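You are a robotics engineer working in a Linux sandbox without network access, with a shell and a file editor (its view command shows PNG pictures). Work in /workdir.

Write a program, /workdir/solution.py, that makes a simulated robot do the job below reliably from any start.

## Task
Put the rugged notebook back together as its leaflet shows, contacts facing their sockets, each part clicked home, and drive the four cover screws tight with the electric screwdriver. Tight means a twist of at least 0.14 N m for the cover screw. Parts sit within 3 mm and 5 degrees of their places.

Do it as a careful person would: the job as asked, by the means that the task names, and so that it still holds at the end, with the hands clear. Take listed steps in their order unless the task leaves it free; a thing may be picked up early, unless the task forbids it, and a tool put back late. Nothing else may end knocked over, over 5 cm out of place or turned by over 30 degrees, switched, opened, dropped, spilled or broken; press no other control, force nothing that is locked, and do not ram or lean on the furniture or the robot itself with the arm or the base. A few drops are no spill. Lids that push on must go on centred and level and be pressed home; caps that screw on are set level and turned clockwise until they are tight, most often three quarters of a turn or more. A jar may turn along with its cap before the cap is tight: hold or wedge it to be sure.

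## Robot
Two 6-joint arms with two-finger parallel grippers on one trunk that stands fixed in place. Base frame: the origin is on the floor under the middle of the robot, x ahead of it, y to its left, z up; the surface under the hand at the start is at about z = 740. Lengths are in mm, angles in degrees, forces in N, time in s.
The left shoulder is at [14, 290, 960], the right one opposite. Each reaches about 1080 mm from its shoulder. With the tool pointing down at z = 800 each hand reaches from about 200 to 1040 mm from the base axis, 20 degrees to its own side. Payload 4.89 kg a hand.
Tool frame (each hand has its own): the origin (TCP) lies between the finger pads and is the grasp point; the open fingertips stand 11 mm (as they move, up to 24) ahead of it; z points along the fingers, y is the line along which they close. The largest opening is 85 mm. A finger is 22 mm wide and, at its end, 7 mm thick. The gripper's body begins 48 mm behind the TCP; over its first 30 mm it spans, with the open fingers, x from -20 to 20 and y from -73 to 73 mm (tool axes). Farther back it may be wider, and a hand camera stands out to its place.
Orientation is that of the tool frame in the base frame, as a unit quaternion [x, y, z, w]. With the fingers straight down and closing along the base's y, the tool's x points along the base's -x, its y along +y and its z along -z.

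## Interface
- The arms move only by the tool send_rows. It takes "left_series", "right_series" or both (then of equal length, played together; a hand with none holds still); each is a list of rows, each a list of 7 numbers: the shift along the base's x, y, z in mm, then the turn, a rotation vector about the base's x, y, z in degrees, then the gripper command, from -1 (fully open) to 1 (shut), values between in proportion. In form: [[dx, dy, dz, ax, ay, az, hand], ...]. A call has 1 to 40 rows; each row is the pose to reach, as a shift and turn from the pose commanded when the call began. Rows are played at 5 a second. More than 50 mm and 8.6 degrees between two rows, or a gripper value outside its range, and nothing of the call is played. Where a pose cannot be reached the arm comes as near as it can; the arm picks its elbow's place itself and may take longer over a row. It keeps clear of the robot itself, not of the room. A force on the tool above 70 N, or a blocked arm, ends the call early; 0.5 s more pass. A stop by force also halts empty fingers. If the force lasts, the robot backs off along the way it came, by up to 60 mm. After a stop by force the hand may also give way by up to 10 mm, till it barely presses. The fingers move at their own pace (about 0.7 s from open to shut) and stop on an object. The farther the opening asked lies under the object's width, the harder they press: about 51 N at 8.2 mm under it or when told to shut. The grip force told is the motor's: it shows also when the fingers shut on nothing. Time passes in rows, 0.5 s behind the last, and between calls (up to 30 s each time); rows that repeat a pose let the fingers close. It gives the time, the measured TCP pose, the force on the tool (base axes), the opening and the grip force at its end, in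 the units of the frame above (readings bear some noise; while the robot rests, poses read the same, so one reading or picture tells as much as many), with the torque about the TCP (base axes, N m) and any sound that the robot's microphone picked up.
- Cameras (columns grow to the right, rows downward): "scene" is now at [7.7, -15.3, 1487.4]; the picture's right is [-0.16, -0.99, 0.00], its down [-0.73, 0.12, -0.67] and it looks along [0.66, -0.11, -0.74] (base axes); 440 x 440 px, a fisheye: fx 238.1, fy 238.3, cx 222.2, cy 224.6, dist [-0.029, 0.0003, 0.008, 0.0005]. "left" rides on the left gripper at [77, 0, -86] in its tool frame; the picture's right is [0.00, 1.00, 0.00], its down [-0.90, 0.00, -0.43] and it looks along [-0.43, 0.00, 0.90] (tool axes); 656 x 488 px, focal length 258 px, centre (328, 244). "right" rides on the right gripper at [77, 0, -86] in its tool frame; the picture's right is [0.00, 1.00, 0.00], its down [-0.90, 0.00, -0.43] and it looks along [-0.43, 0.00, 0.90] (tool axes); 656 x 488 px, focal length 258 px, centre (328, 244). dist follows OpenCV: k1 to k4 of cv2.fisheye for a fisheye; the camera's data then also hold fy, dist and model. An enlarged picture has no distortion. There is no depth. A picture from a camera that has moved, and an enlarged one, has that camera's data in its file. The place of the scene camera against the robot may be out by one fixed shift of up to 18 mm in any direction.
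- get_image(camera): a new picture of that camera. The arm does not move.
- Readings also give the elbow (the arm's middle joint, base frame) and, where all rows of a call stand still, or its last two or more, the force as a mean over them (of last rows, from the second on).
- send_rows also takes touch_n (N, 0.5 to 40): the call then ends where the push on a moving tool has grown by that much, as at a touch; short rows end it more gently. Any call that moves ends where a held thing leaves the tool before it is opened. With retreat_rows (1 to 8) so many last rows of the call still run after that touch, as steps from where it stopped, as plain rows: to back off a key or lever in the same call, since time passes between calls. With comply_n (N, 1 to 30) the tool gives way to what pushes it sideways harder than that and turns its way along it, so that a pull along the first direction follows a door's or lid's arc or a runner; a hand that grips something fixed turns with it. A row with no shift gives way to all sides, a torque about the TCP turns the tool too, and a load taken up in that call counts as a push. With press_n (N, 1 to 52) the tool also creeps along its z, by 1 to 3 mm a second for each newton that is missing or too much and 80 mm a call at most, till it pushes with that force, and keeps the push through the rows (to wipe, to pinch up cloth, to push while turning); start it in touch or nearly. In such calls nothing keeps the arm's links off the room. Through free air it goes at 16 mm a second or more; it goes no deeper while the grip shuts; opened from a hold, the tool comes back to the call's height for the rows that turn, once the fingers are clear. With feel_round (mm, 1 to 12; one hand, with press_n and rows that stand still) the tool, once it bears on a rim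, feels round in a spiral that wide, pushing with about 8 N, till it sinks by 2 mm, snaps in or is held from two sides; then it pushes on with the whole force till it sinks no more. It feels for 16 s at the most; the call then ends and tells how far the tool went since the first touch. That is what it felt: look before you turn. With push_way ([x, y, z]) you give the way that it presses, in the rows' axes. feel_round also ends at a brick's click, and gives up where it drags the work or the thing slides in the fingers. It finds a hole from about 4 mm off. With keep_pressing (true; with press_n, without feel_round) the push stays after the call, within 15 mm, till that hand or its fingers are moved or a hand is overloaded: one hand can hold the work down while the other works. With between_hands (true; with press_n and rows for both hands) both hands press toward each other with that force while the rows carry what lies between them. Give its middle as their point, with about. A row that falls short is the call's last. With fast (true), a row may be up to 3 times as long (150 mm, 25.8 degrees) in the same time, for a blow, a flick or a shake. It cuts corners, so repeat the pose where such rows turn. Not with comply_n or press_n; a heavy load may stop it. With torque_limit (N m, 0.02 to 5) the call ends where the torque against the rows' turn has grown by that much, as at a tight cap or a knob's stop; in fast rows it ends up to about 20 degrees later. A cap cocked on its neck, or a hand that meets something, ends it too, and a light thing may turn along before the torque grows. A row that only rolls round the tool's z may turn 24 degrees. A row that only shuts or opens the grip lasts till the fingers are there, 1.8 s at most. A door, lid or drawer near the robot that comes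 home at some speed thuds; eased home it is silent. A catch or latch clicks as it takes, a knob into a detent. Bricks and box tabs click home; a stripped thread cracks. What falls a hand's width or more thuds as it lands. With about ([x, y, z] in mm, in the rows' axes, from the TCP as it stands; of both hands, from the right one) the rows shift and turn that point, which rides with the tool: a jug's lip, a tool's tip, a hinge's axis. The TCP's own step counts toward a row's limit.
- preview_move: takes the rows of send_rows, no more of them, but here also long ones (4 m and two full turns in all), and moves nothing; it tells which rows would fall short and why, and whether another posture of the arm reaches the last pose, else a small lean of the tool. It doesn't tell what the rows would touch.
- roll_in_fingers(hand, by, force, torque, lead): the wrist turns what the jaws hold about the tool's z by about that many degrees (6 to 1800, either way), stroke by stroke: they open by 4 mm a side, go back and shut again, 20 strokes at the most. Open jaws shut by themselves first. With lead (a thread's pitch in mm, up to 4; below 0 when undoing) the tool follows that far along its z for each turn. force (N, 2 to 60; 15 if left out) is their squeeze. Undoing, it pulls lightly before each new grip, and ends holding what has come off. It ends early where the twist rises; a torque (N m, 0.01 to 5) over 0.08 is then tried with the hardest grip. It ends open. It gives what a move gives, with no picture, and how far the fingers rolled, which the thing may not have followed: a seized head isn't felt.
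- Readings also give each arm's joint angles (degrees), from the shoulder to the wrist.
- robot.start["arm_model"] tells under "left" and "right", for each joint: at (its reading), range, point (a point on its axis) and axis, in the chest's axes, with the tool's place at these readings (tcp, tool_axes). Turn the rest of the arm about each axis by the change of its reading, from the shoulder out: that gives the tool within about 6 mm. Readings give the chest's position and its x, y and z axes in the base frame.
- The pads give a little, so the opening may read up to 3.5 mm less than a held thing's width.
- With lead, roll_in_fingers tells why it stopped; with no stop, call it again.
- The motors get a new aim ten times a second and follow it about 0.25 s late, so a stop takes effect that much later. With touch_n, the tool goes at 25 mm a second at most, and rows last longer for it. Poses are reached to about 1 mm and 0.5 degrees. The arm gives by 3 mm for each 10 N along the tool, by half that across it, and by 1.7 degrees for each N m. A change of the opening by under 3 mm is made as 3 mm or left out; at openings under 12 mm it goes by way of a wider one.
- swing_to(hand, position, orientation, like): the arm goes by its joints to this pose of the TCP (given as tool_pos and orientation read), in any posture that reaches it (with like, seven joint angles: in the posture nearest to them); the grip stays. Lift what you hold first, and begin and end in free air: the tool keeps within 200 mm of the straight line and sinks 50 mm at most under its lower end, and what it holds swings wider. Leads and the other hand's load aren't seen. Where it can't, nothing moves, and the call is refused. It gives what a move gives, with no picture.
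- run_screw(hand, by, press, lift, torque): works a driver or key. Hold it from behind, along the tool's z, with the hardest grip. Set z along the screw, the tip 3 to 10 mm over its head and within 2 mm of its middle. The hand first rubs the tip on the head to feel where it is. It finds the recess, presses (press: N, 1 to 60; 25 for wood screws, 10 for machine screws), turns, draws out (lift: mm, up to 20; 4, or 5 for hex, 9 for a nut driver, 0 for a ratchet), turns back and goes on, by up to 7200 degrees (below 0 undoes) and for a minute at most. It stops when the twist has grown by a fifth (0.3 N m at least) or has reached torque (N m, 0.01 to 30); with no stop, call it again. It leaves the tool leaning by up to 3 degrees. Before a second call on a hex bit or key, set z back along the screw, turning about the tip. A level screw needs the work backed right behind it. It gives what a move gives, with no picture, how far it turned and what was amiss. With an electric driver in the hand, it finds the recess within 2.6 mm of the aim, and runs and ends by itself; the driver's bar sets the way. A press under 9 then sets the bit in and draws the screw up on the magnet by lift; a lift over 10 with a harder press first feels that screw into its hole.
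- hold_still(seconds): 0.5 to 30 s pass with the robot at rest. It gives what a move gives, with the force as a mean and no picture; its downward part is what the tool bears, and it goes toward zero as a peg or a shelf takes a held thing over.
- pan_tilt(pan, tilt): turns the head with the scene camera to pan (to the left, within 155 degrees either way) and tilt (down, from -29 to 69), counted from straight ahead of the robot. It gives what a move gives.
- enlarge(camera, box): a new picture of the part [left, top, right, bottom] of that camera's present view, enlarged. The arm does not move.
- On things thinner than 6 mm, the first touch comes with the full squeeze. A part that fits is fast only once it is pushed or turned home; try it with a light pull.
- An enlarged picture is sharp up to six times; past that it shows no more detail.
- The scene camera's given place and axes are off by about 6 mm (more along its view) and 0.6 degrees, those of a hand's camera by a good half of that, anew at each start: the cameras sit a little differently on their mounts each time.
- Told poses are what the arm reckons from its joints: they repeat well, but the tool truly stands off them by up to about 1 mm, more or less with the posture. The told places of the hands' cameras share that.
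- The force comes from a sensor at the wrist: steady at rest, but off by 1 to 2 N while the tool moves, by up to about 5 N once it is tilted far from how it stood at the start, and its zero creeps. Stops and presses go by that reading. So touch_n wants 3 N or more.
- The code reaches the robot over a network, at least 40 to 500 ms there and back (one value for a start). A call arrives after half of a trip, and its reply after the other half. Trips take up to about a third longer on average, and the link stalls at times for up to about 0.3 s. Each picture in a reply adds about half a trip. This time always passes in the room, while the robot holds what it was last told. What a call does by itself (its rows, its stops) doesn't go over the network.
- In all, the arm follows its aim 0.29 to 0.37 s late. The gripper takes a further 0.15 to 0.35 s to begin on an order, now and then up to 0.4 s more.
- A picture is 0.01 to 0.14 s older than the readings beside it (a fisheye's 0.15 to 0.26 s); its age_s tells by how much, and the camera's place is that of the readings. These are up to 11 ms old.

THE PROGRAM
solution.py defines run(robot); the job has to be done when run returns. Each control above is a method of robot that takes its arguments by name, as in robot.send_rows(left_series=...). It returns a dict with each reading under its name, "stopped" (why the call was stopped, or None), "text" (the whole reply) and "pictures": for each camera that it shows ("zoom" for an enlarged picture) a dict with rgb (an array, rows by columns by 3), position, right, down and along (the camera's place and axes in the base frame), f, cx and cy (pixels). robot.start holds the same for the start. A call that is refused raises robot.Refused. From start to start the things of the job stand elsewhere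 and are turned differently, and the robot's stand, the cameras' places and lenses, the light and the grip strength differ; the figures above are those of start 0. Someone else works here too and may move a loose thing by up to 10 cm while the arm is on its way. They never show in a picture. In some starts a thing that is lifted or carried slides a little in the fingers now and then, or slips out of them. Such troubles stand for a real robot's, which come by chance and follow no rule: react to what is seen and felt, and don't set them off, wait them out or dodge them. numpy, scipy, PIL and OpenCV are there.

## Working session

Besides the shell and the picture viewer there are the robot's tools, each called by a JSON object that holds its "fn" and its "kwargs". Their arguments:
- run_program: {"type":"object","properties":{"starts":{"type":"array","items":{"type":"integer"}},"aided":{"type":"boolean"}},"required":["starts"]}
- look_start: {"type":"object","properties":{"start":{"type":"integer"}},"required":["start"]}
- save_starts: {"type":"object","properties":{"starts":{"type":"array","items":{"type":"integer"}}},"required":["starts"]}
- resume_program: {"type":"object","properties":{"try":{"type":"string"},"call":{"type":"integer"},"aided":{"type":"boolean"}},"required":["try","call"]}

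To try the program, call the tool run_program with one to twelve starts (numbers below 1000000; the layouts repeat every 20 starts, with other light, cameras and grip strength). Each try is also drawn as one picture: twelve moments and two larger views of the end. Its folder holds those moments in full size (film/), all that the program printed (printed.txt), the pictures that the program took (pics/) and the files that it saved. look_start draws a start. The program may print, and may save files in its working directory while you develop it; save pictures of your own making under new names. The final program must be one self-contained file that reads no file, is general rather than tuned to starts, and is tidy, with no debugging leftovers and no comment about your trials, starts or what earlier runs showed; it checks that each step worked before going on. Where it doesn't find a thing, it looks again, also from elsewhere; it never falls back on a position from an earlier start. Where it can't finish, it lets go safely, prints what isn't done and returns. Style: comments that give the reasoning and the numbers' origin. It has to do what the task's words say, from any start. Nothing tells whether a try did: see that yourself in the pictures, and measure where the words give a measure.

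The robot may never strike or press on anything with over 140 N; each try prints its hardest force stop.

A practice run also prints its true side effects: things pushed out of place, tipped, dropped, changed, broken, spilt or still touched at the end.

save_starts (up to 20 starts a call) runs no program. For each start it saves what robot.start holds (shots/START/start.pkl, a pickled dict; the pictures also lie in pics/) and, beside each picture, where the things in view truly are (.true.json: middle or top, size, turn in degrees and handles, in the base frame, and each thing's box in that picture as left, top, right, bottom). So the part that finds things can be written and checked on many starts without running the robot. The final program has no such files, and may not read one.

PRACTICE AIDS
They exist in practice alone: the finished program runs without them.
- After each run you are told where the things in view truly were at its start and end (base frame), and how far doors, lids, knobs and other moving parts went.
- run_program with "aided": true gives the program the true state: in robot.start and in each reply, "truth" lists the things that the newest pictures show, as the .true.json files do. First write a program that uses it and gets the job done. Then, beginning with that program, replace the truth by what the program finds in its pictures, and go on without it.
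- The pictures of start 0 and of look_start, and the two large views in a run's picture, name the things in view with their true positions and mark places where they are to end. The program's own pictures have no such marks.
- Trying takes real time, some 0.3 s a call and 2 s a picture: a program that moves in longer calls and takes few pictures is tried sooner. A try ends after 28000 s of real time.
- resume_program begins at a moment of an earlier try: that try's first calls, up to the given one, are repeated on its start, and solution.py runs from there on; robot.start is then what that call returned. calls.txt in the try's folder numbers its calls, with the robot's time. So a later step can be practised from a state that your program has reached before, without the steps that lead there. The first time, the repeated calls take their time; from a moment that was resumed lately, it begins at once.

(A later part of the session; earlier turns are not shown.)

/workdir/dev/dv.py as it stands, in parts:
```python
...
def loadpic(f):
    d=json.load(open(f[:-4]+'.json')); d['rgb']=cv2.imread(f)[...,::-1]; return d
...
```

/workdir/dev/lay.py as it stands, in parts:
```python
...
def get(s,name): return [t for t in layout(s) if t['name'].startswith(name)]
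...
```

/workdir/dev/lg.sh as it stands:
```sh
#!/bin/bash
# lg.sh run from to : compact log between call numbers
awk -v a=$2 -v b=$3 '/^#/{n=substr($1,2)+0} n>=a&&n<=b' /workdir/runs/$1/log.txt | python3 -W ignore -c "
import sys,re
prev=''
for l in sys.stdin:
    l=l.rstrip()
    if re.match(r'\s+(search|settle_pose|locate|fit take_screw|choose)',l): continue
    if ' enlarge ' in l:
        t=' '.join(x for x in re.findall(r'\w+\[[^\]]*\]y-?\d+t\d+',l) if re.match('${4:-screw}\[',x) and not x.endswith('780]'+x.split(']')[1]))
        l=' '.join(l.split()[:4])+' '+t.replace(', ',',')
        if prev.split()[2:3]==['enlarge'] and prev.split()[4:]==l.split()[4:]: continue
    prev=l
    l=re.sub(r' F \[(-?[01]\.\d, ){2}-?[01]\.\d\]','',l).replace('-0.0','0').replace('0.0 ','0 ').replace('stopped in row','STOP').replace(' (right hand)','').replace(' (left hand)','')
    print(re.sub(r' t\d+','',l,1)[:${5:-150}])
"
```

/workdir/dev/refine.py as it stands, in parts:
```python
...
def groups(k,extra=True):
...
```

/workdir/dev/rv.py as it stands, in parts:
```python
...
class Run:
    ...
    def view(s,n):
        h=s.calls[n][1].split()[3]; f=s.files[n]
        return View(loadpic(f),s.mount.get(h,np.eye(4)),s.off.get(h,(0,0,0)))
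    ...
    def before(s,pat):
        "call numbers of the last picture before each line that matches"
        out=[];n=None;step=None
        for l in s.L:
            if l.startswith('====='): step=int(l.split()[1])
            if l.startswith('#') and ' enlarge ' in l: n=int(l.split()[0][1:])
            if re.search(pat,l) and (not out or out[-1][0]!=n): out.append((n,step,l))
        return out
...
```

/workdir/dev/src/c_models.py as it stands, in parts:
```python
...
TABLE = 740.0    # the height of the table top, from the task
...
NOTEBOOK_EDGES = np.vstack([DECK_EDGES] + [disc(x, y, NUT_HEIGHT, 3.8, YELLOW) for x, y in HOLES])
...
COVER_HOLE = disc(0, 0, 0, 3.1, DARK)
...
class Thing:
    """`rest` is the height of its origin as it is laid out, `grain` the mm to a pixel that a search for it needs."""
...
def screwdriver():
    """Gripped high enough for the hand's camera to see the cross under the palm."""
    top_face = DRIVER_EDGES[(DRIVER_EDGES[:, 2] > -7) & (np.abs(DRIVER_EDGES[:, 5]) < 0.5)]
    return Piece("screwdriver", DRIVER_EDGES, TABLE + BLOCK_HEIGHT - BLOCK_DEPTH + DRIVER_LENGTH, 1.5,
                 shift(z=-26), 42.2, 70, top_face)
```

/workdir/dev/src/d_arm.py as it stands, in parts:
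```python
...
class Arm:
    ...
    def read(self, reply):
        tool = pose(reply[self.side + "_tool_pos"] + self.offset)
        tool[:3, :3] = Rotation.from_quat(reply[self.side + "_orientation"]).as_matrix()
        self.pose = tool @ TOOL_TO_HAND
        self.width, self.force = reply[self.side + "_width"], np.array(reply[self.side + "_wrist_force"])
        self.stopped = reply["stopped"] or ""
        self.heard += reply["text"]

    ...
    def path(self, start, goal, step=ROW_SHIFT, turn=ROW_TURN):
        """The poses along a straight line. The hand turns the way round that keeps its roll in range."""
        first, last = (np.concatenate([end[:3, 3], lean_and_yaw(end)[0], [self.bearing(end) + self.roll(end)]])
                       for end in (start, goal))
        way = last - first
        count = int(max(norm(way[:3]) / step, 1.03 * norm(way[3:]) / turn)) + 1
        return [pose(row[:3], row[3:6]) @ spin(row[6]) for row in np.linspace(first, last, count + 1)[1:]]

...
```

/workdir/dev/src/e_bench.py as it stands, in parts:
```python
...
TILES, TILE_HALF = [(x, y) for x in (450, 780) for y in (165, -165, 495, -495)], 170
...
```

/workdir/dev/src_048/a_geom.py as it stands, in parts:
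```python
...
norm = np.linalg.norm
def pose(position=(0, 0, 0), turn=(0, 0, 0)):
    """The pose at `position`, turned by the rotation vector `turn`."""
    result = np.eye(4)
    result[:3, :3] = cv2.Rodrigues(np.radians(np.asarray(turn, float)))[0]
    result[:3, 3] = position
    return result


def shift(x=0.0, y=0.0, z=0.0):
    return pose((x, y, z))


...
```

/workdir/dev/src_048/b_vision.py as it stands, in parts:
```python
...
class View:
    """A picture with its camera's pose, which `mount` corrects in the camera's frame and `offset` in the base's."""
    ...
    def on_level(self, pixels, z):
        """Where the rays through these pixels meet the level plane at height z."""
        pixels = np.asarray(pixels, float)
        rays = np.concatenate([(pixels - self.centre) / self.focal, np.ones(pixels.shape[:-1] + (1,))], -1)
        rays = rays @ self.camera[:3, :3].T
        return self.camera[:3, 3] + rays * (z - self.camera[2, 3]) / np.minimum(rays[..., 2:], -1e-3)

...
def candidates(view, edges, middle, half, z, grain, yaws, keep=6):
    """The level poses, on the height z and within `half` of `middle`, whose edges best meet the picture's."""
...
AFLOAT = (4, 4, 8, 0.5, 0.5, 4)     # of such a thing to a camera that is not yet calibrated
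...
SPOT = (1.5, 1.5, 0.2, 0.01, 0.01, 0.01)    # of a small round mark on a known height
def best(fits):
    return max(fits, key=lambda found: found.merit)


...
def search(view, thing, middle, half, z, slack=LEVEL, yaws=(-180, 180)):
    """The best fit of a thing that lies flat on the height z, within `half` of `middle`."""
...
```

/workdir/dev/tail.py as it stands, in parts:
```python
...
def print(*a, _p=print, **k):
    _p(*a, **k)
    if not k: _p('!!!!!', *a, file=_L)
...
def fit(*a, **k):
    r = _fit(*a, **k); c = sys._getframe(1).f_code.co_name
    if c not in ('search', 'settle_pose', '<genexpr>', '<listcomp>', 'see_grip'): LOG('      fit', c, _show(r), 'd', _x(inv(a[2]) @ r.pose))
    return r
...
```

View /tmp/m.png

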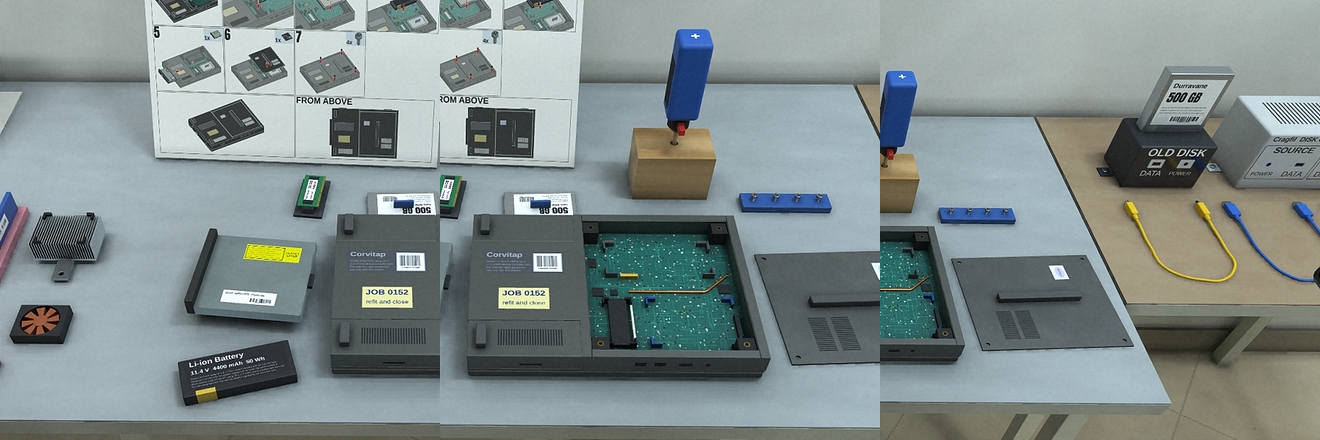

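```bash
cd /workdir && cat > /tmp/t1.py <<'E'
exec(open('/workdir/dev/rv.py').read())
R=Run('056_start118')
drv=screwdriver()
for n in (10,12):
    v=View(loadpic(R.files[n]))
    if n==10: print(v.on_level((255,36),drv.rest))
    f=search(v,drv,(900,-250),TILE_HALF,drv.rest,AFLOAT)
    print(n,np.round(f.position,1),round(f.score,2),round(f.seen,2))
E
python3 /tmp/t1.py; cat dev/src/d_arm.py; cat dev/lay.py | head -40; ls shots | wc -l
```

```text
[ 976.26 -244.04  966.  ]
10 [ 971.6 -243.1  970. ] 0.56 1.0
12 [ 972.5 -243.5  969.3] 0.7 0.8


# ----------------------------------------------------------------------------------------------
# One arm. Poses are those of the hand's frame: the tool's, turned so that it has the base's
# axes when the fingers point down and close along y. Its camera is then on the robot's side.
# ----------------------------------------------------------------------------------------------

TOOL_TO_HAND = np.diag([-1.0, 1, -1, 1])
OPEN = 85.0
# From robot.start["arm_model"]: the stretched arm, its sideways offset, the wrist's two links and its roll range.
ARM_LENGTH, ARM_OFFSET, WRIST_LINK, HAND_LENGTH, ROLL_RANGE = 816.9, 133.0, 100.0, 242.0, 175.0
ROW_SHIFT, ROW_TURN = 48.0, 8.3    # just under what a row may hold
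# The hand as balls (x, y, z, radius): fingers, both knuckles, body and camera; and the radii of the wrist's joints.
HAND_BALLS = np.array([(0, 0, 0, 25), (0, 45, 55, 30), (0, -45, 55, 30), (0, 0, 110, 45), (-77, 0, 86, 30)])
WRIST_RADII = (50, 50, 62)


class Trouble(Exception):
    """A step has not worked."""


def finger_length(opening):
    """How far the fingertips stand ahead of the TCP; measured by touching a flat top."""
    return np.interp(opening, (0, 10, 20, 30, 40, 62, 85), (23.9, 24.2, 24.2, 23.5, 22.4, 18.4, 11.0))


def raised(frame, height):
    return shift(z=height) @ frame


def zoom_box(pixels, size):
    """The box round these pixels that has the picture's shape, lies inside it and enlarges six times at most."""
    low, high = pixels.min(0), pixels.max(0)
    half = np.clip(max((high - low) / size), 1 / 6, 1) * size / 2
    middle = np.clip((low + high) / 2, half, size - half)
    return [int(round(value)) for value in (*(middle - half), *(middle + half))]


class Arm:
    def __init__(self, robot, side):
        self.robot, self.side, self.sign = robot, side, 1 if side == "left" else -1
        self.shoulder = np.add(robot.start["chest position"], robot.start["arm_model"][side]["point"][0])
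        self.opening = OPEN
        self.load = None       # the piece that the fingers hold
        self.grip = None       # the hand's pose in that piece's frame
        self.origin = None     # the hand's pose when it took the piece
        self.lost = None       # the piece that has slipped from the pads since the fingers were last set
        self.heard = ""        # the replies since the caller last cleared it
        self.offset = np.zeros(3)    # what the told poses are out by; the two arms disagree by a mm or two
        self.read(robot.start)
        self.aim = self.pose   # rows count from the pose last commanded, so that is kept track of
        self.mount = np.eye(4)
        self.lens = View(robot.start["pictures"][side])
        self.camera = inv(self.pose) @ self.lens.told

    def read(self, reply):
        tool = pose(reply[self.side + "_tool_pos"] + self.offset)
        tool[:3, :3] = Rotation.from_quat(reply[self.side + "_orientation"]).as_matrix()
        self.pose = tool @ TOOL_TO_HAND
        self.width, self.force = reply[self.side + "_width"], np.array(reply[self.side + "_wrist_force"])
        self.stopped = reply["stopped"] or ""
        self.heard += reply["text"]

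    def call(self, control, **arguments):
        self.read(getattr(self.robot, control)(**arguments))
        # Shut fingers close up when their load goes; 2 mm is under the width of the thinnest one, the disk's tab.
        if self.load and ("left the tool" in self.stopped or self.width < max(2.0, 0.75 * self.load.width)):
            self.lost, self.aim = self.load, self.pose
            self.give_up_load()
            raise Trouble(f"the {self.lost.name} slipped in the fingers")

    def give_up_load(self):
        """Notes where the load was last, which is where a search for it will begin."""
        if self.load:
            self.load.pose, self.load = self.pose @ inv(self.grip), None

    def correct(self, mount, offset):
        self.mount, self.offset = mount, self.offset + offset
        self.pose, self.aim = pose(offset) @ self.pose, pose(offset) @ self.aim

    # -- What the arm can reach

    def bearing(self, hand):
        """The direction of the upright plane that the arm's long links lie in."""
        x, y, _ = apply(hand, (0, 0, HAND_LENGTH)) - self.shoulder
        return np.degrees(np.arctan2(y, x) + self.sign * np.arcsin(min(1, ARM_OFFSET / np.hypot(x, y))))

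    def roll(self, hand):
        return wrap(yaw_of(hand) - self.bearing(hand))

    def wrist(self, hand):
        """The places of the wrist's three joints, from the hand's end to the forearm's."""
        across, last = spin(self.bearing(hand))[:3, 1], apply(hand, (0, 0, HAND_LENGTH))
        middle = last - WRIST_LINK * unit(np.cross(across, hand[:3, 2]))
        return np.array([last, middle, middle + self.sign * ARM_OFFSET * across])

    def balls(self, hand):
        """The centres and radii of balls that hold the hand and the wrist."""
        return np.vstack([apply(hand, HAND_BALLS[:, :3]), self.wrist(hand)]), np.r_[HAND_BALLS[:, 3], WRIST_RADII]

    def spare_reach(self, hand):
        return ARM_LENGTH - norm(self.wrist(hand)[-1] - self.shoulder)

    def within_reach(self, hand, pivot, spare=10.0):
        """The pose, leant toward the shoulder about `pivot` by as little as brings it into reach."""
        axis = unit(np.cross(np.subtract(pivot, self.shoulder), (0, 0, 1)))
        for angle in np.arange(0, 40, 0.25):
            leant = pose(pivot, angle * axis) @ pose(np.negative(pivot)) @ hand
            if self.spare_reach(leant) >= spare:
                return leant
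        raise Trouble("it lies out of reach")

    # -- Moving

    def path(self, start, goal, step=ROW_SHIFT, turn=ROW_TURN):
        """The poses along a straight line. The hand turns the way round that keeps its roll in range."""
        first, last = (np.concatenate([end[:3, 3], lean_and_yaw(end)[0], [self.bearing(end) + self.roll(end)]])
                       for end in (start, goal))
        way = last - first
        count = int(max(norm(way[:3]) / step, 1.03 * norm(way[3:]) / turn)) + 1
        return [pose(row[:3], row[3:6]) @ spin(row[6]) for row in np.linspace(first, last, count + 1)[1:]]

    def play(self, poses, **options):
        """Sends the poses as rows, 40 to a call and well short of half a turn. Tells if all were played."""
        while poses:
            rows = [[*(each[:3, 3] - self.aim[:3, 3]), *rotation_vector(each @ inv(self.aim)),
                     1 - 2 * self.opening / OPEN] for each in poses[:40]]
            rows = list(itertools.takewhile(lambda row: norm(row[3:6]) < 150, rows))
            self.call("send_rows", **{self.side + "_series": np.round(rows, 3).tolist()}, **options)
            if self.stopped:
                self.aim = self.pose
                return False
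            self.aim, poses = poses[len(rows) - 1], poses[len(rows):]
        return True

    def go(self, goal, step=None, settle=0):
        """A move through free air, at half speed with a load. `settle` rows let it come fully to rest."""
        pace = 0.6 if self.load else 1.0
        for allowed in (1.5, 2.0, 4.0) if settle else (4.0, 4.0, 5.0):    # mm; a stretched arm comes less close
            if not self.play(self.path(self.aim, goal, step or pace * ROW_SHIFT, pace * ROW_TURN) + [goal] * settle):
                self.back_off()
                raise Trouble("the arm was stopped on its way")
            if norm(self.pose[:3, 3] - goal[:3, 3]) < allowed:
                return
            if norm(self.force) > 15:    # more than any load weighs
                self.back_off()
                raise Trouble("the hand has run into something")
            self.aim = self.pose
        raise Trouble("the arm does not get where it is sent")

    def feel(self, start, goal, force=4.0, step=2.0):
        """Goes to `start` and creeps on to `goal`. Tells whether it touched something on the way."""
        self.go(start, settle=1)
        self.aim = self.pose    # so that the first row takes out what the arm is still off by
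        return not self.play([start] + self.path(start, goal, step, 1.0) + [goal], touch_n=force)

    def press(self, force, **options):
        """Pushes on for 1.6 s. This leaves the commanded pose deep in the work: `back_off` has to follow."""
        self.play([self.aim] * 8, press_n=force, **options)

    def back_off(self, way=(0, 0, 1)):
        """One long row, longer than the 25 mm that the arm gives under the hardest press."""
        self.play([pose(np.multiply(way, 45.0)) @ self.aim] * 2)
        self.aim = self.pose

    def set_fingers(self, opening):
        self.give_up_load()
        self.opening, self.lost = opening, None
        self.play([self.aim] * 4)

    def grasp(self, piece, grip, wary=15):
        """Feels the last `wary` mm down round the piece, shuts the fingers and checks that they hold its width."""
        hand = piece.pose @ grip
        if self.feel(hand @ shift(z=wary), hand):
            if (inv(hand) @ self.pose)[2, 3] > piece.leeway:
                raise Trouble(f"the fingers came down on something beside the {piece.name}")
            # Fingertips that meet the top that the piece lies on need room to grow longer as they shut.
            self.go(self.pose @ shift(z=0.6 + min(2, finger_length(piece.width) - finger_length(piece.opening))))
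        self.set_fingers(0.0)
        if abs(self.width - piece.width) > max(1.5, 0.06 * piece.width):
            self.set_fingers(piece.opening)
            raise Trouble(f"the fingers did not close on the {piece.name}")
        self.load, self.origin, self.heard = piece, self.pose, ""
        self.grip = inv(piece.pose) @ self.pose
        across = self.grip[:3, 1]    # the pads centre the piece this way as they shut
        self.grip[:3, 3] -= across * ((self.grip[:3, 3] - grip[:3, 3]) @ across)

    # -- Looking

    def look(self, points, margin=6):
        """A picture from the hand's camera, enlarged onto the given points."""
        pixels = self.lens.pixels(apply(inv(self.pose @ self.camera @ self.mount), points))
        box = zoom_box(np.vstack([pixels - margin, pixels + margin]), np.array(self.lens.image.shape[1::-1]))
        return View(self.robot.enlarge(camera=self.side, box=box)["pictures"]["zoom"], self.mount, self.offset)

    def clear_of_fingers(self, edges):
        """Those edge points, given in the hand's frame, that the gripping fingers do not hide from the camera."""
        eye, hidden = self.camera[:3, 3], False
        for x in (-12, 0, 12):
            share = (x - eye[0]) / np.maximum(edges[:, :1] - eye[0], 1e-3)
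            _, y, z = (eye + share * (edges[:, :3] - eye)).T
            up, out = z + finger_length(self.load.width), np.abs(y) - self.load.width / 2
            hidden = hidden | (share[:, 0] < 1.02) & (up > -1) & (out > -1) & (out < 16 + up / 2)
        return edges[~hidden]

    def see_grip(self):
        """Corrects the grip by what the camera shows, since things slide in the fingers.

        Returns the share of the load's edges that were met.
        """
        edges = placed(self.load.edges, inv(self.grip))
        view = self.look(apply(self.pose, edges[:, :3]), margin=20)
        edges, fits = self.clear_of_fingers(edges), []
        for along, slide, swing in itertools.product((0, 6, -6), (0, 4, 8), (0, 5, -5)):
            fits.append(fit([view], edges, self.pose @ pose((along, 0, -slide), (0, swing, 0)), HELD))
            if fits[-1].score > SURE:
                break
        found = best(fits)
        self.grip = self.grip @ inv(found.pose) @ self.pose
        return found.score

    def viewpoint(self, target, height, yaw=0.0, lean=0.0, off=8.0):
        """The hand's pose with its camera `height` over the target, which it sees `off` degrees toward the fingers.

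        The picture is clear of the fingers from -18 to 34 degrees, so 8 is the middle of that.
        """
        eye = shift(-height * np.tan(np.radians(off)), 0, height) @ pose(-self.camera[:3, 3])
        return self.within_reach(pose(target, (0, -lean, 0)) @ spin(yaw) @ eye, target)
import json,glob,numpy as np
def layout(s):
    T={}
    for f in sorted(glob.glob(f'/workdir/shots/{s%20}/pics/*.true.json')):
        d=json.load(open(f))
        if isinstance(d,dict): d=d.get('things',[])
        for t in d:
            T[(t['name'],tuple(t['centre']))]=t
    return list(T.values())
def get(s,name): return [t for t in layout(s) if t['name'].startswith(name)]
if __name__=='__main__':
    import cv2
    ims=[]
    for s in range(20):
        im=np.full((400,480,3),255,np.uint8)
        P=lambda p:(int(240-p[1]/3.2),int(400-(p[0]-100)/3))
        for t in layout(s):
            if 'size' not in t: continue
            a=np.radians(t['yaw']); sx,sy=t['size'][:2]
            if t.get('tilt')==90: sy=t['size'][2]
            if 'drive' in t['name']: sx,sy=130,146
            e=np.array([[np.cos(a),np.sin(a)],[-np.sin(a),np.cos(a)]])
            c=np.array(t['centre'][:2]); pts=[P(c+i*sx/2*e[0]+j*sy/2*e[1]) for i,j in((1,1),(1,-1),(-1,-1),(-1,1))]
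            col=(0,0,255) if t['foot_top_z'][1]>900 else (0,128,255) if t['foot_top_z'][1]>795 else (0,0,0)
            cv2.polylines(im,[np.array(pts)],True,col,1)
            if t['name']!='cover screw': cv2.putText(im,t['name'].split()[-1][:4],P(c),0,.3,(255,0,0))
        cv2.putText(im,str(s),(5,15),0,.6,(0,0,0)); cv2.rectangle(im,(0,0),(479,399),(0,0,0))
        ims.append(im)
    from mont import mont
    mont(ims,4,'/tmp/m.png')
20
```

```bash
cd /workdir && cat > /tmp/t2.py <<'E'
import sys; sys.path.insert(0,'dev')
from lay import *
for s in range(20):
    out=[]
    for n in ('rugged','electric cross screwdriver','tool block','blue screw stand','short mem','tabbed','flat batt','modular','vented','leaflet'):
        g=[t for t in get(s,n) if 'shaft' not in t['name']]
        out.append(n.split()[-1][:5]+':'+(str([int(v) for v in g[0]['centre'][:2]]) if g else '-'))
    print(s,' '.join(out))
E
python3 /tmp/t2.py; ls runs | grep -E "start(18|38|118)$"; grep -h "search screwdriver\|seen_in_survey screwdriver" runs/*start18/log.txt runs/*start38/log.txt | head -20
```

```text
0 rugge:[690, -120] screw:[875, -170] block:- stand:[851, -412] mem:[841, 93] tabbe:[832, 223] batt:[549, 237] modul:[686, 190] vente:[641, -426] leafl:-
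1 rugge:[590, 80] screw:[790, 90] block:- stand:[681, -246] mem:[793, 285] tabbe:[745, 421] batt:[489, 392] modul:[618, 421] vente:[536, -219] leafl:-
2 rugge:[690, -120] screw:[874, -126] block:- stand:[814, -402] mem:[864, 134] tabbe:[851, 291] batt:[588, 168] modul:[705, 182] vente:[664, -412] leafl:-
3 rugge:[490, -70] screw:[682, -81] block:[683, -81] stand:[690, -308] mem:[691, 83] tabbe:[667, 307] batt:[371, 268] modul:[505, 232] vente:[448, -401] leafl:-
4 rugge:[690, -20] screw:[884, -36] block:[884, -36] stand:[873, -231] mem:[848, 222] tabbe:[763, 394] batt:[584, 313] modul:[710, 252] vente:[653, -355] leafl:-
5 rugge:[640, 80] screw:[836, 46] block:- stand:- mem:[799, 294] tabbe:[806, 483] batt:[525, 382] modul:[653, 370] vente:[564, -231] leafl:[982, 358]
6 rugge:- screw:[838, -81] block:- stand:[811, -245] mem:[820, 262] tabbe:[794, 425] batt:[536, 352] modul:[655, 332] vente:[616, -271] leafl:[993, 244]
7 rugge:[490, 80] screw:[674, 103] block:- stand:[658, -140] mem:[673, 323] tabbe:[642, 462] batt:[381, 441] modul:[498, 405] vente:[442, -250] leafl:[834, 267]
8 rugge:[590, -70] screw:[782, -180] block:[783, -180] stand:- mem:[775, 78] tabbe:[761, 282] batt:[465, 313] modul:[601, 215] vente:[571, -367] leafl:-
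9 rugge:[490, -20] screw:[681, -140] block:[682, -139] stand:[669, -305] mem:[638, 264] tabbe:[655, 392] batt:[355, 248] modul:[507, 296] vente:[461, -319] leafl:-
10 rugge:[540, 30] screw:[740, -23] block:- stand:[702, -173] mem:[742, 193] tabbe:[714, 447] batt:[419, 370] modul:[552, 319] vente:[520, -297] leafl:-
11 rugge:[540, -70] screw:[734, -78] block:- stand:[706, -253] mem:[716, 63] tabbe:[682, 297] batt:[430, 268] modul:[555, 272] vente:[518, -396] leafl:-
12 rugge:[690, -20] screw:[909, -97] block:[910, -97] stand:- mem:[832, 208] tabbe:[845, 306] batt:[587, 380] modul:[704, 271] vente:[655, -326] leafl:-
13 rugge:[590, -70] screw:[799, -165] block:[800, -165] stand:[749, -372] mem:[792, 99] tabbe:[784, 276] batt:[478, 222] modul:[618, 229] vente:[542, -389] leafl:-
14 rugge:[590, 80] screw:[773, -14] block:[774, -14] stand:- mem:[770, 257] tabbe:[780, 415] batt:[488, 333] modul:[605, 382] vente:[556, -225] leafl:-
15 rugge:- screw:[713, 7] block:[715, 7] stand:- mem:[698, 218] tabbe:[691, 352] batt:[444, 255] modul:[555, 282] vente:[505, -321] leafl:[877, 167]
16 rugge:[640, 80] screw:[852, -20] block:- stand:[820, -183] mem:[820, 288] tabbe:[803, 445] batt:[517, 369] modul:[652, 347] vente:[611, -254] leafl:[996, 342]
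17 rugge:[590, -70] screw:[798, -174] block:- stand:[705, -327] mem:[773, 136] tabbe:[762, 331] batt:[460, 241] modul:[616, 222] vente:[541, -387] leafl:[963, 191]
18 rugge:[690, -120] screw:- block:- stand:- mem:[887, 90] tabbe:[863, -39] batt:[568, 158] modul:[706, 149] vente:[689, -432] leafl:-
19 rugge:[640, -70] screw:[875, -161] block:[876, -161] stand:[877, -296] mem:[782, 160] tabbe:[805, 258] batt:[532, 290] modul:[650, 238] vente:[586, -382] leafl:-
026_start18
027_start18
031_start18
041_start38
056_start118
    search screwdriver -> Fit(941.4 -225.5 966.6 0.3 0.1 89.3 s0.64 v1.00) 0.2s
    seen_in_survey screwdriver -> ([941.4 -225.5 966.6 0.3 0.1 89.3]) 1.4s
    search screwdriver@941.4 -225.5 966.6 0.3 0.1 89.3 -> Fit(923.5 -221.6 965.9 -0.1 -0.2 -179.8 s0.78 v1.00) 0.1s
    search screwdriver@941.4 -225.5 966.6 0.3 0.1 89.3 -> Fit(923.6 -221.7 965.4 -0.2 -0.3 179.2 s0.79 v1.00) 0.1s
    search screwdriver@923.6 -221.7 965.3 -0.2 -0.4 179.3 -> Fit(923.6 -221.6 965.7 -0.1 -0.2 -179.9 s0.89 v1.00) 0.1s
    search screwdriver -> Fit(940.6 -226.7 968.7 -0.2 1.2 -179.8 s0.76 v1.00) 0.2s
    seen_in_survey screwdriver -> ([940.6 -226.7 968.7 -0.2 1.2 -179.8]) 1.4s
    search screwdriver@930.9 -220.4 961.4 -0.2 1.2 -179.8 -> Fit(922.4 -222.4 965.7 0.0 -0.2 179.8 s0.89 v1.00) 0.1s
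    search screwdriver@922.4 -222.4 965.7 0.0 -0.3 179.9 -> Fit(922.4 -222.4 965.8 0.0 -0.2 179.9 s0.89 v1.00) 0.1s
```

```bash
cd /workdir && grep -n "hole does not show" -B14 runs/056_start121/log.txt | cut -c1-170 | head -70; dev/lg.sh 056_start115 82 112 "" 150
```

```text
479-    find_fallen_screw -> [660.4 -104.8 741.6 75.4 13.3 100.0] 0.8s
480-#265 t448 r r1  [692.6 -113.3 831.5 0.3 0.2 -0.1] F [0.5, 0.1, 0.0] w 85.2  
481-#266 t452 r r13  [663.4 -122.5 831.8 -0.1 0.4 100.1] F [0.0, 0.0, 0.0] w 20.1  
482-#267 t453 r r2  [663.8 -122.2 799.1 -0.1 0.4 100.1] F [0.1, 0.1, -0.2] w 20.1  
483-#268 t454 r r2  [663.7 -122.3 777.7 -0.1 0.4 100.1] F [-0.2, 0.4, 0.1] w 20.1  
484-#269 t457 r r10 {'touch_n': 4.0} [663.6 -122.3 763.9 -0.1 -0.1 100.1] F [0.1, -0.1, 0.6] w 20.1 stopped in row 10 (right hand): the force on the tool changed by as mu
485-#270 t458 r r1  [663.6 -122.3 763.9 -0.1 -0.1 100.1] F [-0.1, 0.0, 0.1] w 20.1  
486-#271 t460 r r4  [663.5 -122.2 764.1 -0.1 -0.1 100.1] F [-0.1, -0.3, 0.5] w 8.7  
487-#272 t462 r r3  [663.6 -122.4 780.1 -0.1 -0.1 100.1] F [-0.3, 0.3, -0.2] w 8.7  
488-#273 t463 r r2  [663.5 -122.5 832.2 -0.1 -0.1 100.1] F [0.2, 0.3, -0.2] w 8.7  
489-#274 t470 r r33  [523.7 -91.5 831.8 61.1 22.5 -43.8] F [0.2, 4.0, 4.2] w 8.7  
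490-#275 t472 r r7  [498.4 -85.5 831.8 72.0 26.6 -69.9] F [-0.3, 4.6, 4.5] w 8.7  
491-#276 t472 enlarge right [270, 305, 379, 387]
492-      fit set_screw Fit(491.4 -69.6 780.0 -0.0 -0.0 0.1 s0.38 v1.00) d -0.3 -1.2 -0.0 -0.0 -0.0 0.0
493:!!!!! Trouble in setting screw 4 in its hole: the screw's hole does not show.
--
599-#346 t584 enlarge right [290, 132, 547, 323]
600-#347 t587 r r7  [618.1 58.5 863.1 -0.3 0.3 -0.0] F [0.4, -0.3, 0.0] w 84.9  
601-#348 t587 enlarge right [260, 144, 395, 244]
602-    find_fallen_screw -> [598.4 63.0 781.6 13.3 -75.4 10.0] 0.8s
603-#349 t590 r r3  [580.5 59.8 839.5 -0.2 0.2 10.0] F [0.1, 0.0, 0.0] w 20.1  
604-#350 t591 r r2  [580.6 59.8 817.7 -0.2 0.2 10.0] F [0.5, 0.2, -0.3] w 20.1  
605-#351 t594 r r10 {'touch_n': 4.0} [581.6 59.5 804.1 -0.2 0.2 10.0] F [0.5, 0.4, 1.3] w 20.1 stopped in row 10 (right hand): the force on the tool changed by as mu 
606-#352 t595 r r1  [581.5 59.6 804.1 -0.2 0.2 10.0] F [0.7, 0.6, 0.8] w 20.1  
607-#353 t597 r r4  [581.6 59.5 804.3 -0.2 0.2 10.0] F [0.5, 0.0, 0.1] w 8.7  
608-#354 t598 r r3  [581.5 59.7 820.2 -0.2 0.2 10.0] F [0.4, 0.3, -0.6] w 8.7  
609-#355 t600 r r1  [581.2 59.7 831.8 -0.2 0.2 10.0] F [0.3, -0.1, -0.1] w 8.7  
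610-#356 t605 r r24  [498.0 -85.7 832.0 72.0 26.3 -70.2] F [0.3, 5.4, 4.8] w 8.7  
611-#357 t605 enlarge right [271, 305, 380, 386]
612-      fit set_screw Fit(491.8 -69.7 780.0 -0.0 -0.0 0.1 s0.38 v1.00) d 0.2 -1.3 -0.0 -0.0 -0.0 0.0
613:!!!!! Trouble in setting screw 4 in its hole: the screw's hole does not show.
--
643-#373 t629 enlarge right [287, 131, 545, 323]
644-#374 t633 r r7  [617.6 58.4 862.8 0.1 0.1 0.2] F [0.1, -0.1, 0.2] w 84.9  
645-#375 t633 enlarge right [259, 144, 394, 245]
646-    find_fallen_screw -> [598.2 62.8 781.6 13.3 -75.4 10.0] 0.8s
647-#376 t635 r r3  [580.9 59.2 839.5 0.2 0.1 10.2] F [0.4, 0.4, 0.1] w 19.5  
648-#377 t636 r r2  [580.1 59.6 817.3 0.2 0.0 10.2] F [0.3, 1.0, 0.0] w 19.5  
649-#378 t639 r r10 {'touch_n': 4.0} [581.0 60.0 804.2 -0.4 0.1 9.6] F [0.5, 0.2, 0.7] w 19.5 stopped in row 10 (right hand): the force on the tool changed by as mu 
650-#379 t640 r r1  [581.0 60.0 804.2 -0.4 0.1 9.6] F [0.5, 0.4, 0.3] w 19.5  
651-#380 t642 r r4  [581.0 60.0 804.3 -0.4 0.1 9.6] F [0.5, 0.4, 0.4] w 8.7  
652-#381 t644 r r3  [581.3 59.9 820.5 -0.4 0.2 9.6] F [0.3, 0.6, 0.0] w 8.7  
653-#382 t645 r r1  [581.3 60.0 831.8 -0.4 0.1 9.6] F [0.7, 0.3, -0.3] w 8.7  
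654-#383 t650 r r24  [498.0 -85.5 832.0 71.7 26.3 -69.7] F [-0.3, 5.1, 4.3] w 8.7  
655-#384 t650 enlarge right [270, 305, 379, 386]
656-      fit set_screw Fit(491.9 -69.6 780.0 -0.0 -0.0 0.1 s0.38 v1.00) d 0.3 -1.2 -0.0 -0.0 -0.0 0.0
657:!!!!! Trouble in setting screw 4 in its hole: the screw's hole does not show.
#82 enlarge left 
      fit see_notebook Fit(539.6 -85.2 740 0 0 0.2 s0.87 v1.00) d -0.2 0.1 0 0 0 0.4
    see_notebook left -> [539.6 -85.2 740 0 0 0.2] 0.1s
#83 enlarge left 
      fit check_seated Fit(489.9 -116.4 757.0 0.3 0.1 0.2 s0.69 v1.00) d 0.2 -0.9 0 0.3 0.1 0.4
===== 3 fitting the battery call 83
    seen_in_survey battery -> ([447.2 254.4 739.2 -0.2 0.1 -2.9],[520 -81.0 740 0 -0.1 178.7],[673.1 -632.2 739.9 0.1 0 89.0]) 2.1s
#84 l r9  [458.9 254.7 893.7 0 -0.2 0.1] w 85.1
#85 enlarge left 
#86 l r11  [443.8 254.7 832.1 0.2 0.1 87.7] w 68.4
#87 l r2  [443.6 254.4 810 0.2 0.1 87.6] w 68.4
#88 enlarge left 
      fit pick Fit(443.5 254.6 739.8 0 0 -2.2 s0.97 v1.00) d -0.2 0 -0.3 0 0 0.0
#89 l r2  [443.8 254.6 805.1 0.2 0.1 87.6] w 68.4
#90 l r23 {'touch_n': 4.0} [442.8 254.5 775.8 0.2 0.1 88.1] w 68.4 STOP 19: the force on the tool changed by as muc
!!!!! Trouble in fitting the battery: the fingers came down on something beside the battery.
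#91 l r2  [443.1 254.4 832.6 0.2 0 88.1] w 68.4
#92 l r12  [516.1 -84.5 1029.3 0.1 0.3 -0.2] w 85.1
#93 enlarge left 
===== 3 fitting the battery call 93
#94 l r9  [456.7 255.2 894.2 0 0.2 -0.1] w 85.1
#95 enlarge left 
#96 l r11  [447.1 308.6 833.0 -0.6 0 87.7] w 68.4
#97 l r2  [445.9 308.7 810.2 -0.6 0 87.6] w 68.4
#98 enlarge left 
      fit pick Fit(443.6 254.8 739.9 0 0 -2.2 s0.97 v1.00) d -0.1 0 -0.2 -0.1 0 0.0
#99 l r2  [446.1 308.7 806.2 -0.6 0 87.6] w 68.4
#100 l r22 {'touch_n': 4.0} [446.2 308.3 781.5 0.4 -0.1 88.2] w 68.4 STOP 15: the force on the tool changed by as muc
!!!!! Trouble in fitting the battery: the fingers came down on something beside the battery.
#101 l r2  [445.8 308.5 832.7 0.3 0 88.1] w 68.4
#102 l r12  [515.8 -84.2 1028.9 0 0.1 -0.3] w 85.1
#103 enlarge left 
===== 3 fitting the battery call 103
#104 l r9  [455.7 256.1 893.7 -0.2 0.1 -0.2] w 85.1
#105 enlarge left 
#106 l r11  [442.4 201.6 832.4 0 0 87.6] w 68.4
#107 l r2  [441.9 201.3 810.1 0 0 87.4] w 68.4
#108 enlarge left 
      fit pick Fit(443.3 254.9 739.9 -0.3 -0.1 -2.2 s0.97 v1.00) d -0.3 0.2 -0.2 -0.1 -0.1 0.1
#109 l r2  [441.8 201.4 805.6 0 0 87.5] w 68.4
#110 l r23 {'touch_n': 4.0} [441.3 200.9 765.2 -0.5 0 88.1] w 68.4
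#111 l r4  [441.0 200.9 765.3 -0.6 0.1 88.1] w 54.0
#112 l r3  [441.4 201.0 832.6 -0.6 0 88.1] F [1.1, 0.1, -3.2] w 54.0
```

```bash
cd /workdir && cat > /tmp/t3.py <<'E'
exec(open('/workdir/dev/rv.py').read())
R=Run('056_start121')
ims=[cv2.imread(R.files[n]) for n in (276,357,384)]
cv2.imwrite('/tmp/m.png',np.hstack(ims))
E
python3 /tmp/t3.py; sed -n 47,71p dev/src/c_models.py; sed -n 94,107p dev/src/c_models.py; grep -A12 "fitting the battery call" runs/*start15/log.txt runs/*start35/log.txt | grep "touch_n" | cut -c1-160 | head; dev/lg.sh 056_start121 385 420 "" 150
```

```text
COVER_EDGES = np.vstack([
    rectangle(-108.1, 108.1, -93.1, 93.1, 3, EITHER, 8),
    rectangle(40.05, 62.45, 40, 70.4, 3, LIGHT, 2),               # the test sticker
    rectangle(-42, -20, -74.8, -21.9, 3, DARK),                   # the two vents
    rectangle(-70, -48, -74.8, -21.9, 3, DARK)] + [disc(x, y, 3, 3.1, EITHER, 8) for x, y in HOLES])
CLOSED_NOTEBOOK_EDGES = np.vstack([DECK_EDGES, placed(COVER_EDGES, shift(z=DECK - 3))])
COVER_HOLE = disc(0, 0, 0, 3.1, DARK)

STAND_HEIGHT = 10.0
STAND_EDGES = np.vstack([rectangle(-15, 15, -61, 61, STAND_HEIGHT, BLUE),
                         rectangle(-15, 15, -61, 61, 0, BLUE, 3, NEAR_SIDE)])
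STAND_HOLES = [(0, y, 4) for y in (45, 15, -15, -45)]    # where the screws' tips rest
# A screw's origin is its tip. It is 16 long with a head of 9 by 4, which shows as a grey disc on the stand's blue.
SCREW_LENGTH = 16.0
SCREW_ON_BLUE = disc(0, 0, 15.5, 4.45, YELLOW, 24)
SCREW_HEAD = np.vstack([disc(0, 0, 0, 3.65, LIGHT, 24), disc(0, 0, 0, 2.95, DARK, 24),    # the ring round its recess
                        disc(0, 0, -0.9, 4.45, EITHER, 24)])
SCREW_SOLIDS = [np.vstack([disc(0, 0, z, radius, EITHER)[:, :3] for z, radius in rings])
                for rings in ([(0, 1.4), (1, 2), (12, 2)], [(12, 4.5), (15, 4.5), (16, 3.7)])]    # shank and head
# A fallen screw may stay on its flat tip or its head. Mostly it lies, on its tip and its head's rim, 76.6 degrees over.
LYING = shift(13, 0, 1.6) @ pose(turn=(0, -76.6, 0))    # the head is then over the origin and the tip along x
SCREW_POSTURES = [np.eye(4), pose((0, 0, SCREW_LENGTH), (180, 0, 0))] + [spin(yaw) @ LYING for yaw in range(0, 360, 10)]
# It is then taken with the fingertips just off the ground, its head 6 mm from the pads' edge so that the tip juts out.
LYING_GRIP = inv(LYING) @ shift(-5, 0, 24.6)


class Piece(Thing):
    """A thing to be picked up.

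    `grip` is the hand's pose in its frame, `width` what lies between the pads and `opening` what the
    fingers have room to open to. Stopped more than `leeway` short, they would ride up over its top.
    """

    def __init__(self, name, edges, rest, grain, grip, width, opening, outline=None, leeway=6):
        super().__init__(name, edges, rest, grain, outline)
        self.grip, self.width, self.opening, self.leeway = grip, width, opening, leeway


class Part(Piece):
#385 r r23  [581.1 60 831.8 -0.5 0.2 9.6] w 8.7
#386 r r2  [581.0 59.9 829.6 -0.4 0.2 9.8] w 8.7
#387 r r2  [581.0 59.9 829.7 -0.4 0.2 9.8] w 8.7
#388 r r21 {'touch_n': 4.0} [581.4 60.1 804.3 -0.4 0.2 9.8] w 8.7 STOP 21: the force on the tool changed by as mu
#389 r r4  [581.4 60.1 804.2 -0.4 0.2 9.8] w 19.5
    set_down right -> None 0.0s
#390 r r1  [581.6 60.1 831.4 -0.4 0.2 9.8] w 19.5
#391 r r6  [566.0 14.2 1028.7 0.2 0.1 -0.2] w 84.9
#392 enlarge right 
===== 9 setting screw 4 in its hole call 393
#394 r r8  [695.1 -247.2 885.5 0.2 0.2 -0.1] w 84.9
#395 enlarge right 
#396 r r7  [603.2 -84.3 1103.0 0.1 0.1 -0.1] w 84.9
#397 enlarge right 
#401 r r7  [618.1 58.9 863.1 0.1 0.2 -0.1] w 84.9
#402 enlarge right 
    find_fallen_screw -> [598.6 63.1 781.6 13.3 -75.4 10.0] 0.8s
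#403 r r3  [580.8 59.8 838.7 0.2 0.1 9.9] w 19.5
#404 r r2  [580.8 60.1 817.1 0.2 0.1 9.9] w 19.5
#405 r r10 {'touch_n': 4.0} [581.0 60 804.1 -0.4 0.2 9.9] w 19.5 STOP 10: the force on the tool changed by as mu
#406 r r1  [581.0 60 804.2 -0.4 0.2 9.9] w 19.5
#407 r r4  [580.9 60 804.9 -0.4 0.2 9.9] w 8.7
#408 r r3  [580.7 59.8 820.5 -0.4 0.2 9.9] w 8.7
#409 r r1  [580.9 59.7 832.0 -0.4 0.2 9.9] w 8.7
#410 r r24  [497.9 -85.7 832.0 71.8 26.4 -70.1] F [0.4, 5.4, 4.3] w 8.7
#411 enlarge right 
      fit set_screw Fit(491.4 -67.1 780 0 0 0.1 s1.00 v1.00) d -0.3 1.2 0 0 0 0.0
#412 r r2  [497.7 -84.7 808.5 71.8 26.4 -69.8] F [0.5, 4.0, 5.2] w 8.7
#413 r r19 {'touch_n': 3} [497.7 -84.5 799.1 71.8 26.5 -69.8] F [0.1, 4.8, 4.4] w 8.7 STOP 14: the force on the tool changed by as mu
#414 r r8 {'press_n': 8, 'feel_round': 4, 'push_way': [0, 0, -1]} [496.8 -86.3 796.2 73.7 22.9 -72.6] F [2.3, 7.3, 4.8] w 8.7  ['the right tool went s
#415 r r4  [495.8 -86.5 796.1 73.7 22.9 -72.6] F [0.1, 4.9, 4.0] w 19.5
#416 r r2  [495.8 -86.6 841.2 73.5 22.8 -72.7] F [0.5, 4.9, 3.7] w 19.5
#417 enlarge right 
    head_near -> Fit(491.5 -67.3 788.0 0 0 0 s1.00 v1.00) 0.0s
    screw_in_hole right ->  0.0s
===== 10 driving the screws and putting the screwdriver back call 417
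#418 r r15  [430.1 -559.8 1050.8 -0.2 0.5 0.0] w 19.5
#419 l r14  [814.9 89.9 1076.2 -0.2 0.1 0.1] w 85.2
#420 enlarge left 
```

View /tmp/m.png

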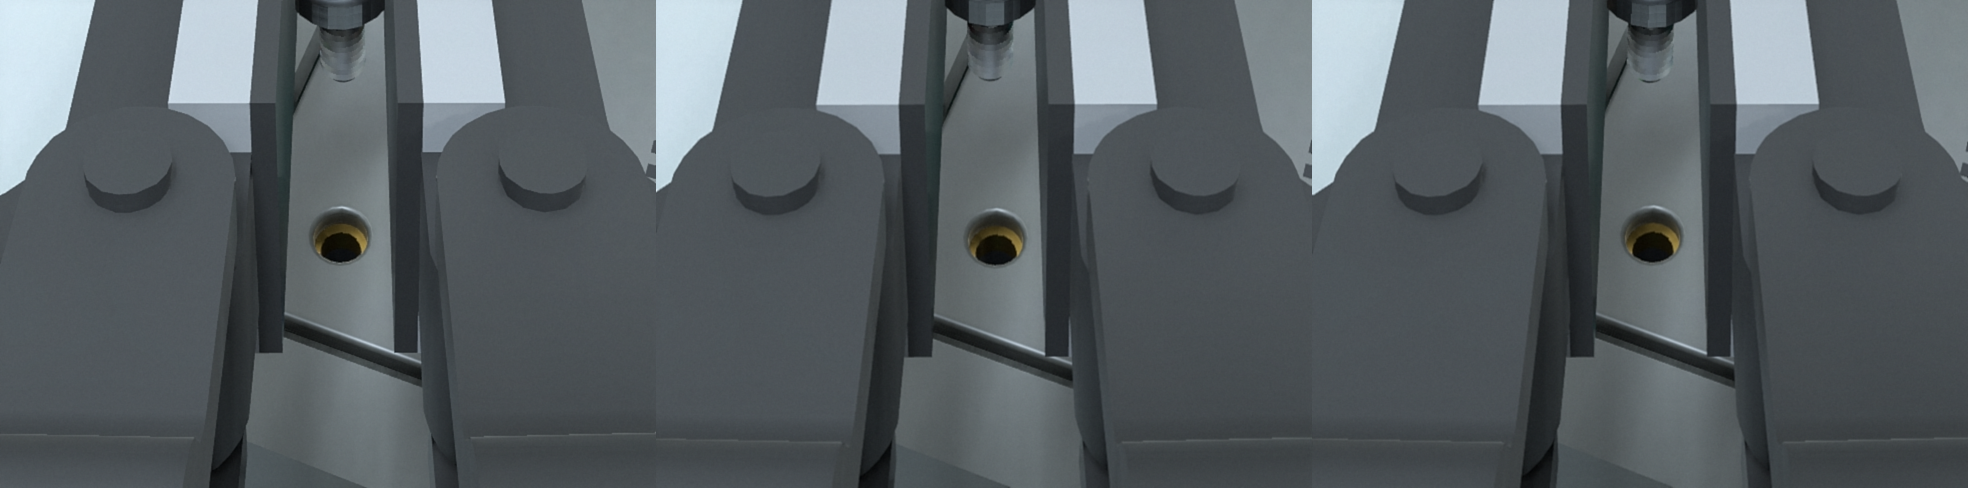

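```bash
cd /workdir && cat > /tmp/t4.py <<'E'
exec(open('/workdir/dev/rv.py').read())
bad=0;N=0;ds=[]
for d in sorted(glob.glob('/workdir/runs/05[6]_*')+glob.glob('/workdir/runs/04[0-8]_*')):
    try: R=Run(os.path.basename(d))
    except Exception as e: continue
    for n,step,l in R.before('fit set_screw'):
        if n not in R.files: continue
        m=re.search(r'Fit\(([-\d. ]+) s([\d.]+).*d ([-\d. ]+)',l); p=np.array(m.group(1).split(),float)[:3]; dd=np.array(m.group(3).split(),float)[:3]
        g=p-dd; v=R.view(n)
        f=best(fit([v],COVER_HOLE,c,SPOT,0.8) for c in candidates(v,COVER_HOLE,g,4,g[2],0.2,[0],2))
        g2=best(fit([v],COVER_HOLE,pose(g)@shift(x,y),SPOT,2.5) for x in (0,-2,2) for y in (0,-2,2))
        N+=1; e=norm(f.position-p); e2=norm(g2.position-p); ds.append((e,e2,f.score,g2.score))
        if e>0.3 or e2>0.3 or f.score<0.8 or g2.score<0.8: print(os.path.basename(d),n,m.group(2),np.round(f.position-p,1),round(f.score,2),np.round(g2.position-p,1),round(g2.score,2))
print(N,np.percentile(ds,[5,50,95],axis=0).round(2))
E
python3 /tmp/t4.py
```

```text
041_start30 202 0.88 [-0.1  0.1 -0. ] 0.75 [-0.1 -0.1 -0. ] 1.0
041_start37 199 0.94 [ 0.1  0.  -0. ] 0.94 [ 0.3 -0.2 -0. ] 1.0
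047_start22 78 0.94 [ 0.  0. -0.] 0.94 [ 0.2 -0.2 -0. ] 1.0
048_start109 236 0.75 [ 0.1  0.  -0. ] 0.75 [ 0.2  0.  -0. ] 0.88
056_start121 276 0.38 [-0.2  2.6 -0. ] 1.0 [-0.2  2.6 -0. ] 1.0
056_start121 357 0.38 [-0.6  2.8 -0. ] 1.0 [-0.6  2.8 -0. ] 1.0
056_start121 384 0.38 [-0.7  2.7 -0. ] 1.0 [-0.7  2.7 -0. ] 1.0
164 [[0.02 0.02 0.88 0.94]
 [0.05 0.05 1.   1.  ]
 [0.25 0.23 1.   1.  ]]
```

```bash
cd /workdir && cat > /tmp/t5.py <<'E'
exec(open('/workdir/dev/rv.py').read())
drv=screwdriver(); nb=Thing("notebook", NOTEBOOK_EDGES, TABLE, 3)
seen=set()
for d in sorted(glob.glob('/workdir/runs/056_*')+glob.glob('/workdir/runs/04[0-8]_*')+glob.glob('/workdir/runs/03[1-9]_*'))[::-1]:
    s=d.split('start')[1]
    if s in seen: continue
    try: R=Run(os.path.basename(d))
    except Exception as e: continue
    ns=[n for n,(i,l) in R.calls.items() if ' enlarge scene' in l][:8]
    if len(ns)<8 or ns[0]>8: continue
    seen.add(s)
    fs=sorted([search(View(loadpic(R.files[n])),drv,t,TILE_HALF+60,drv.rest,AFLOAT) for n,t in zip(ns,TILES)],key=lambda f:-f.merit)
    far=[f for f in fs if norm(f.position-fs[0].position)>40]
    m=re.search(r'search screwdriver@.*Fit\(([-\d.]+) ([-\d.]+)','\n'.join(R.L))
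    tr=np.array(m.groups(),float) if m else np.array([922,-222.])
    print(s,round(fs[0].merit,2),np.round(fs[0].position[:2]-tr),'other',round(far[0].merit,2),end=' | ')
E
timeout 550 python3 /tmp/t5.py
```

```text
123 0.81 [1. 7.] other 0.3 | 122 0.74 [  9. -10.] other 0.25 | 121 0.8 [23. -4.] other 0.23 | 120 0.76 [ 4. -7.] other 0.31 | 119 0.7 [17. 10.] other 0.28 | 118 0.55 [ 51. -21.] other 0.25 | 117 0.55 [ 21. -12.] other 0.45 | 116 0.8 [ 7. -3.] other 0.29 | 115 0.83 [15. -8.] other 0.37 | 114 0.7 [-4. -3.] other 0.31 | 113 0.72 [-2. -8.] other 0.35 | 112 0.84 [4. 3.] other 0.4 | 111 0.77 [ 11. -12.] other 0.42 | 110 0.76 [ 3. -2.] other 0.32 | 109 0.92 [ 0. -6.] other 0.44 | 108 0.72 [2. 2.] other 0.26 | 107 0.63 [-2. -3.] other 0.43 | 106 0.72 [12. -4.] other 0.3 | 105 0.83 [ 6. -6.] other 0.25 | 104 0.88 [ 5. -1.] other 0.32 | 103 0.84 [15. -2.] other 0.23 | 102 0.78 [7. 2.] other 0.26 | 101 0.81 [  2. -14.] other 0.35 | 100 0.72 [11. -2.] other 0.25 | 37 0.72 [ 3. -3.] other 0.43 | 32 0.92 [-7. -2.] other 0.4 | 31 0.77 [1. 5.] other 0.44 | 30 0.77 [2. 0.] other 0.34 | 29 0.91 [-2. -1.] other 0.41 | 24 0.7 [ 8. -0.] other 0.39 | 22 0.74 [ 12. -16.] other 0.25 | 20 0.75 [-15.   4.] other 0.27 | 38 0.76 [18. -4.] other 0.27 | 36 0.79 [16.  6.] other 0.26 | 35 0.82 [16. -8.] other 0.43 | 34 0.67 [0. 1.] other 0.25 | 33 0.69 [ 16. -14.] other 0.43 | 28 0.74 [6. 3.] other 0.34 | 10 0.81 [13.  3.] other 0.34 | 6 0.71 [11.  9.] other 0.28 | 3 0.81 [5. 7.] other 0.41 | 27 0.66 [15. 11.] other 0.25 | 26 0.69 [10.  5.] other 0.27 | 25 0.83 [4. 3.] other 0.23 | 21 0.82 [6. 1.] other 0.23 | 15 0.83 [10. -4.] other 0.38 | 11 0.71 [-3. -4.] other 0.23 | 9 0.86 [-4.  1.] other 0.19 | 5 0.83 [9. 5.] other 0.26 | 2 0.76 [17.  1.] other 0.27 | 17 0.75 [5. 3.] other 0.37 | 16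 0.79 [ 1. -1.] other 0.25 | 14 0.7 [-1. -4.] other 0.35 | 13 0.71 [-5. -4.] other 0.41 | 1 0.83 [-5.  5.] other 0.26 | 8 0.83 [-7. 14.] other 0.34 | 7 0.65 [8. 8.] other 0.29 | 4 0.82 [11. -7.] other 0.39 | 12 0.92 [ 2. -4.] other 0.44 | 0 0.72 [17.  5.] other 0.27 | 43 0.81 [14.  1.] other 0.2 | 23 0.81 [-0.  5.] other 0.27 | 19 0.79 [12. -3.] other 0.4 | 18 0.65 [13. -3.] other 0.23 | 
```

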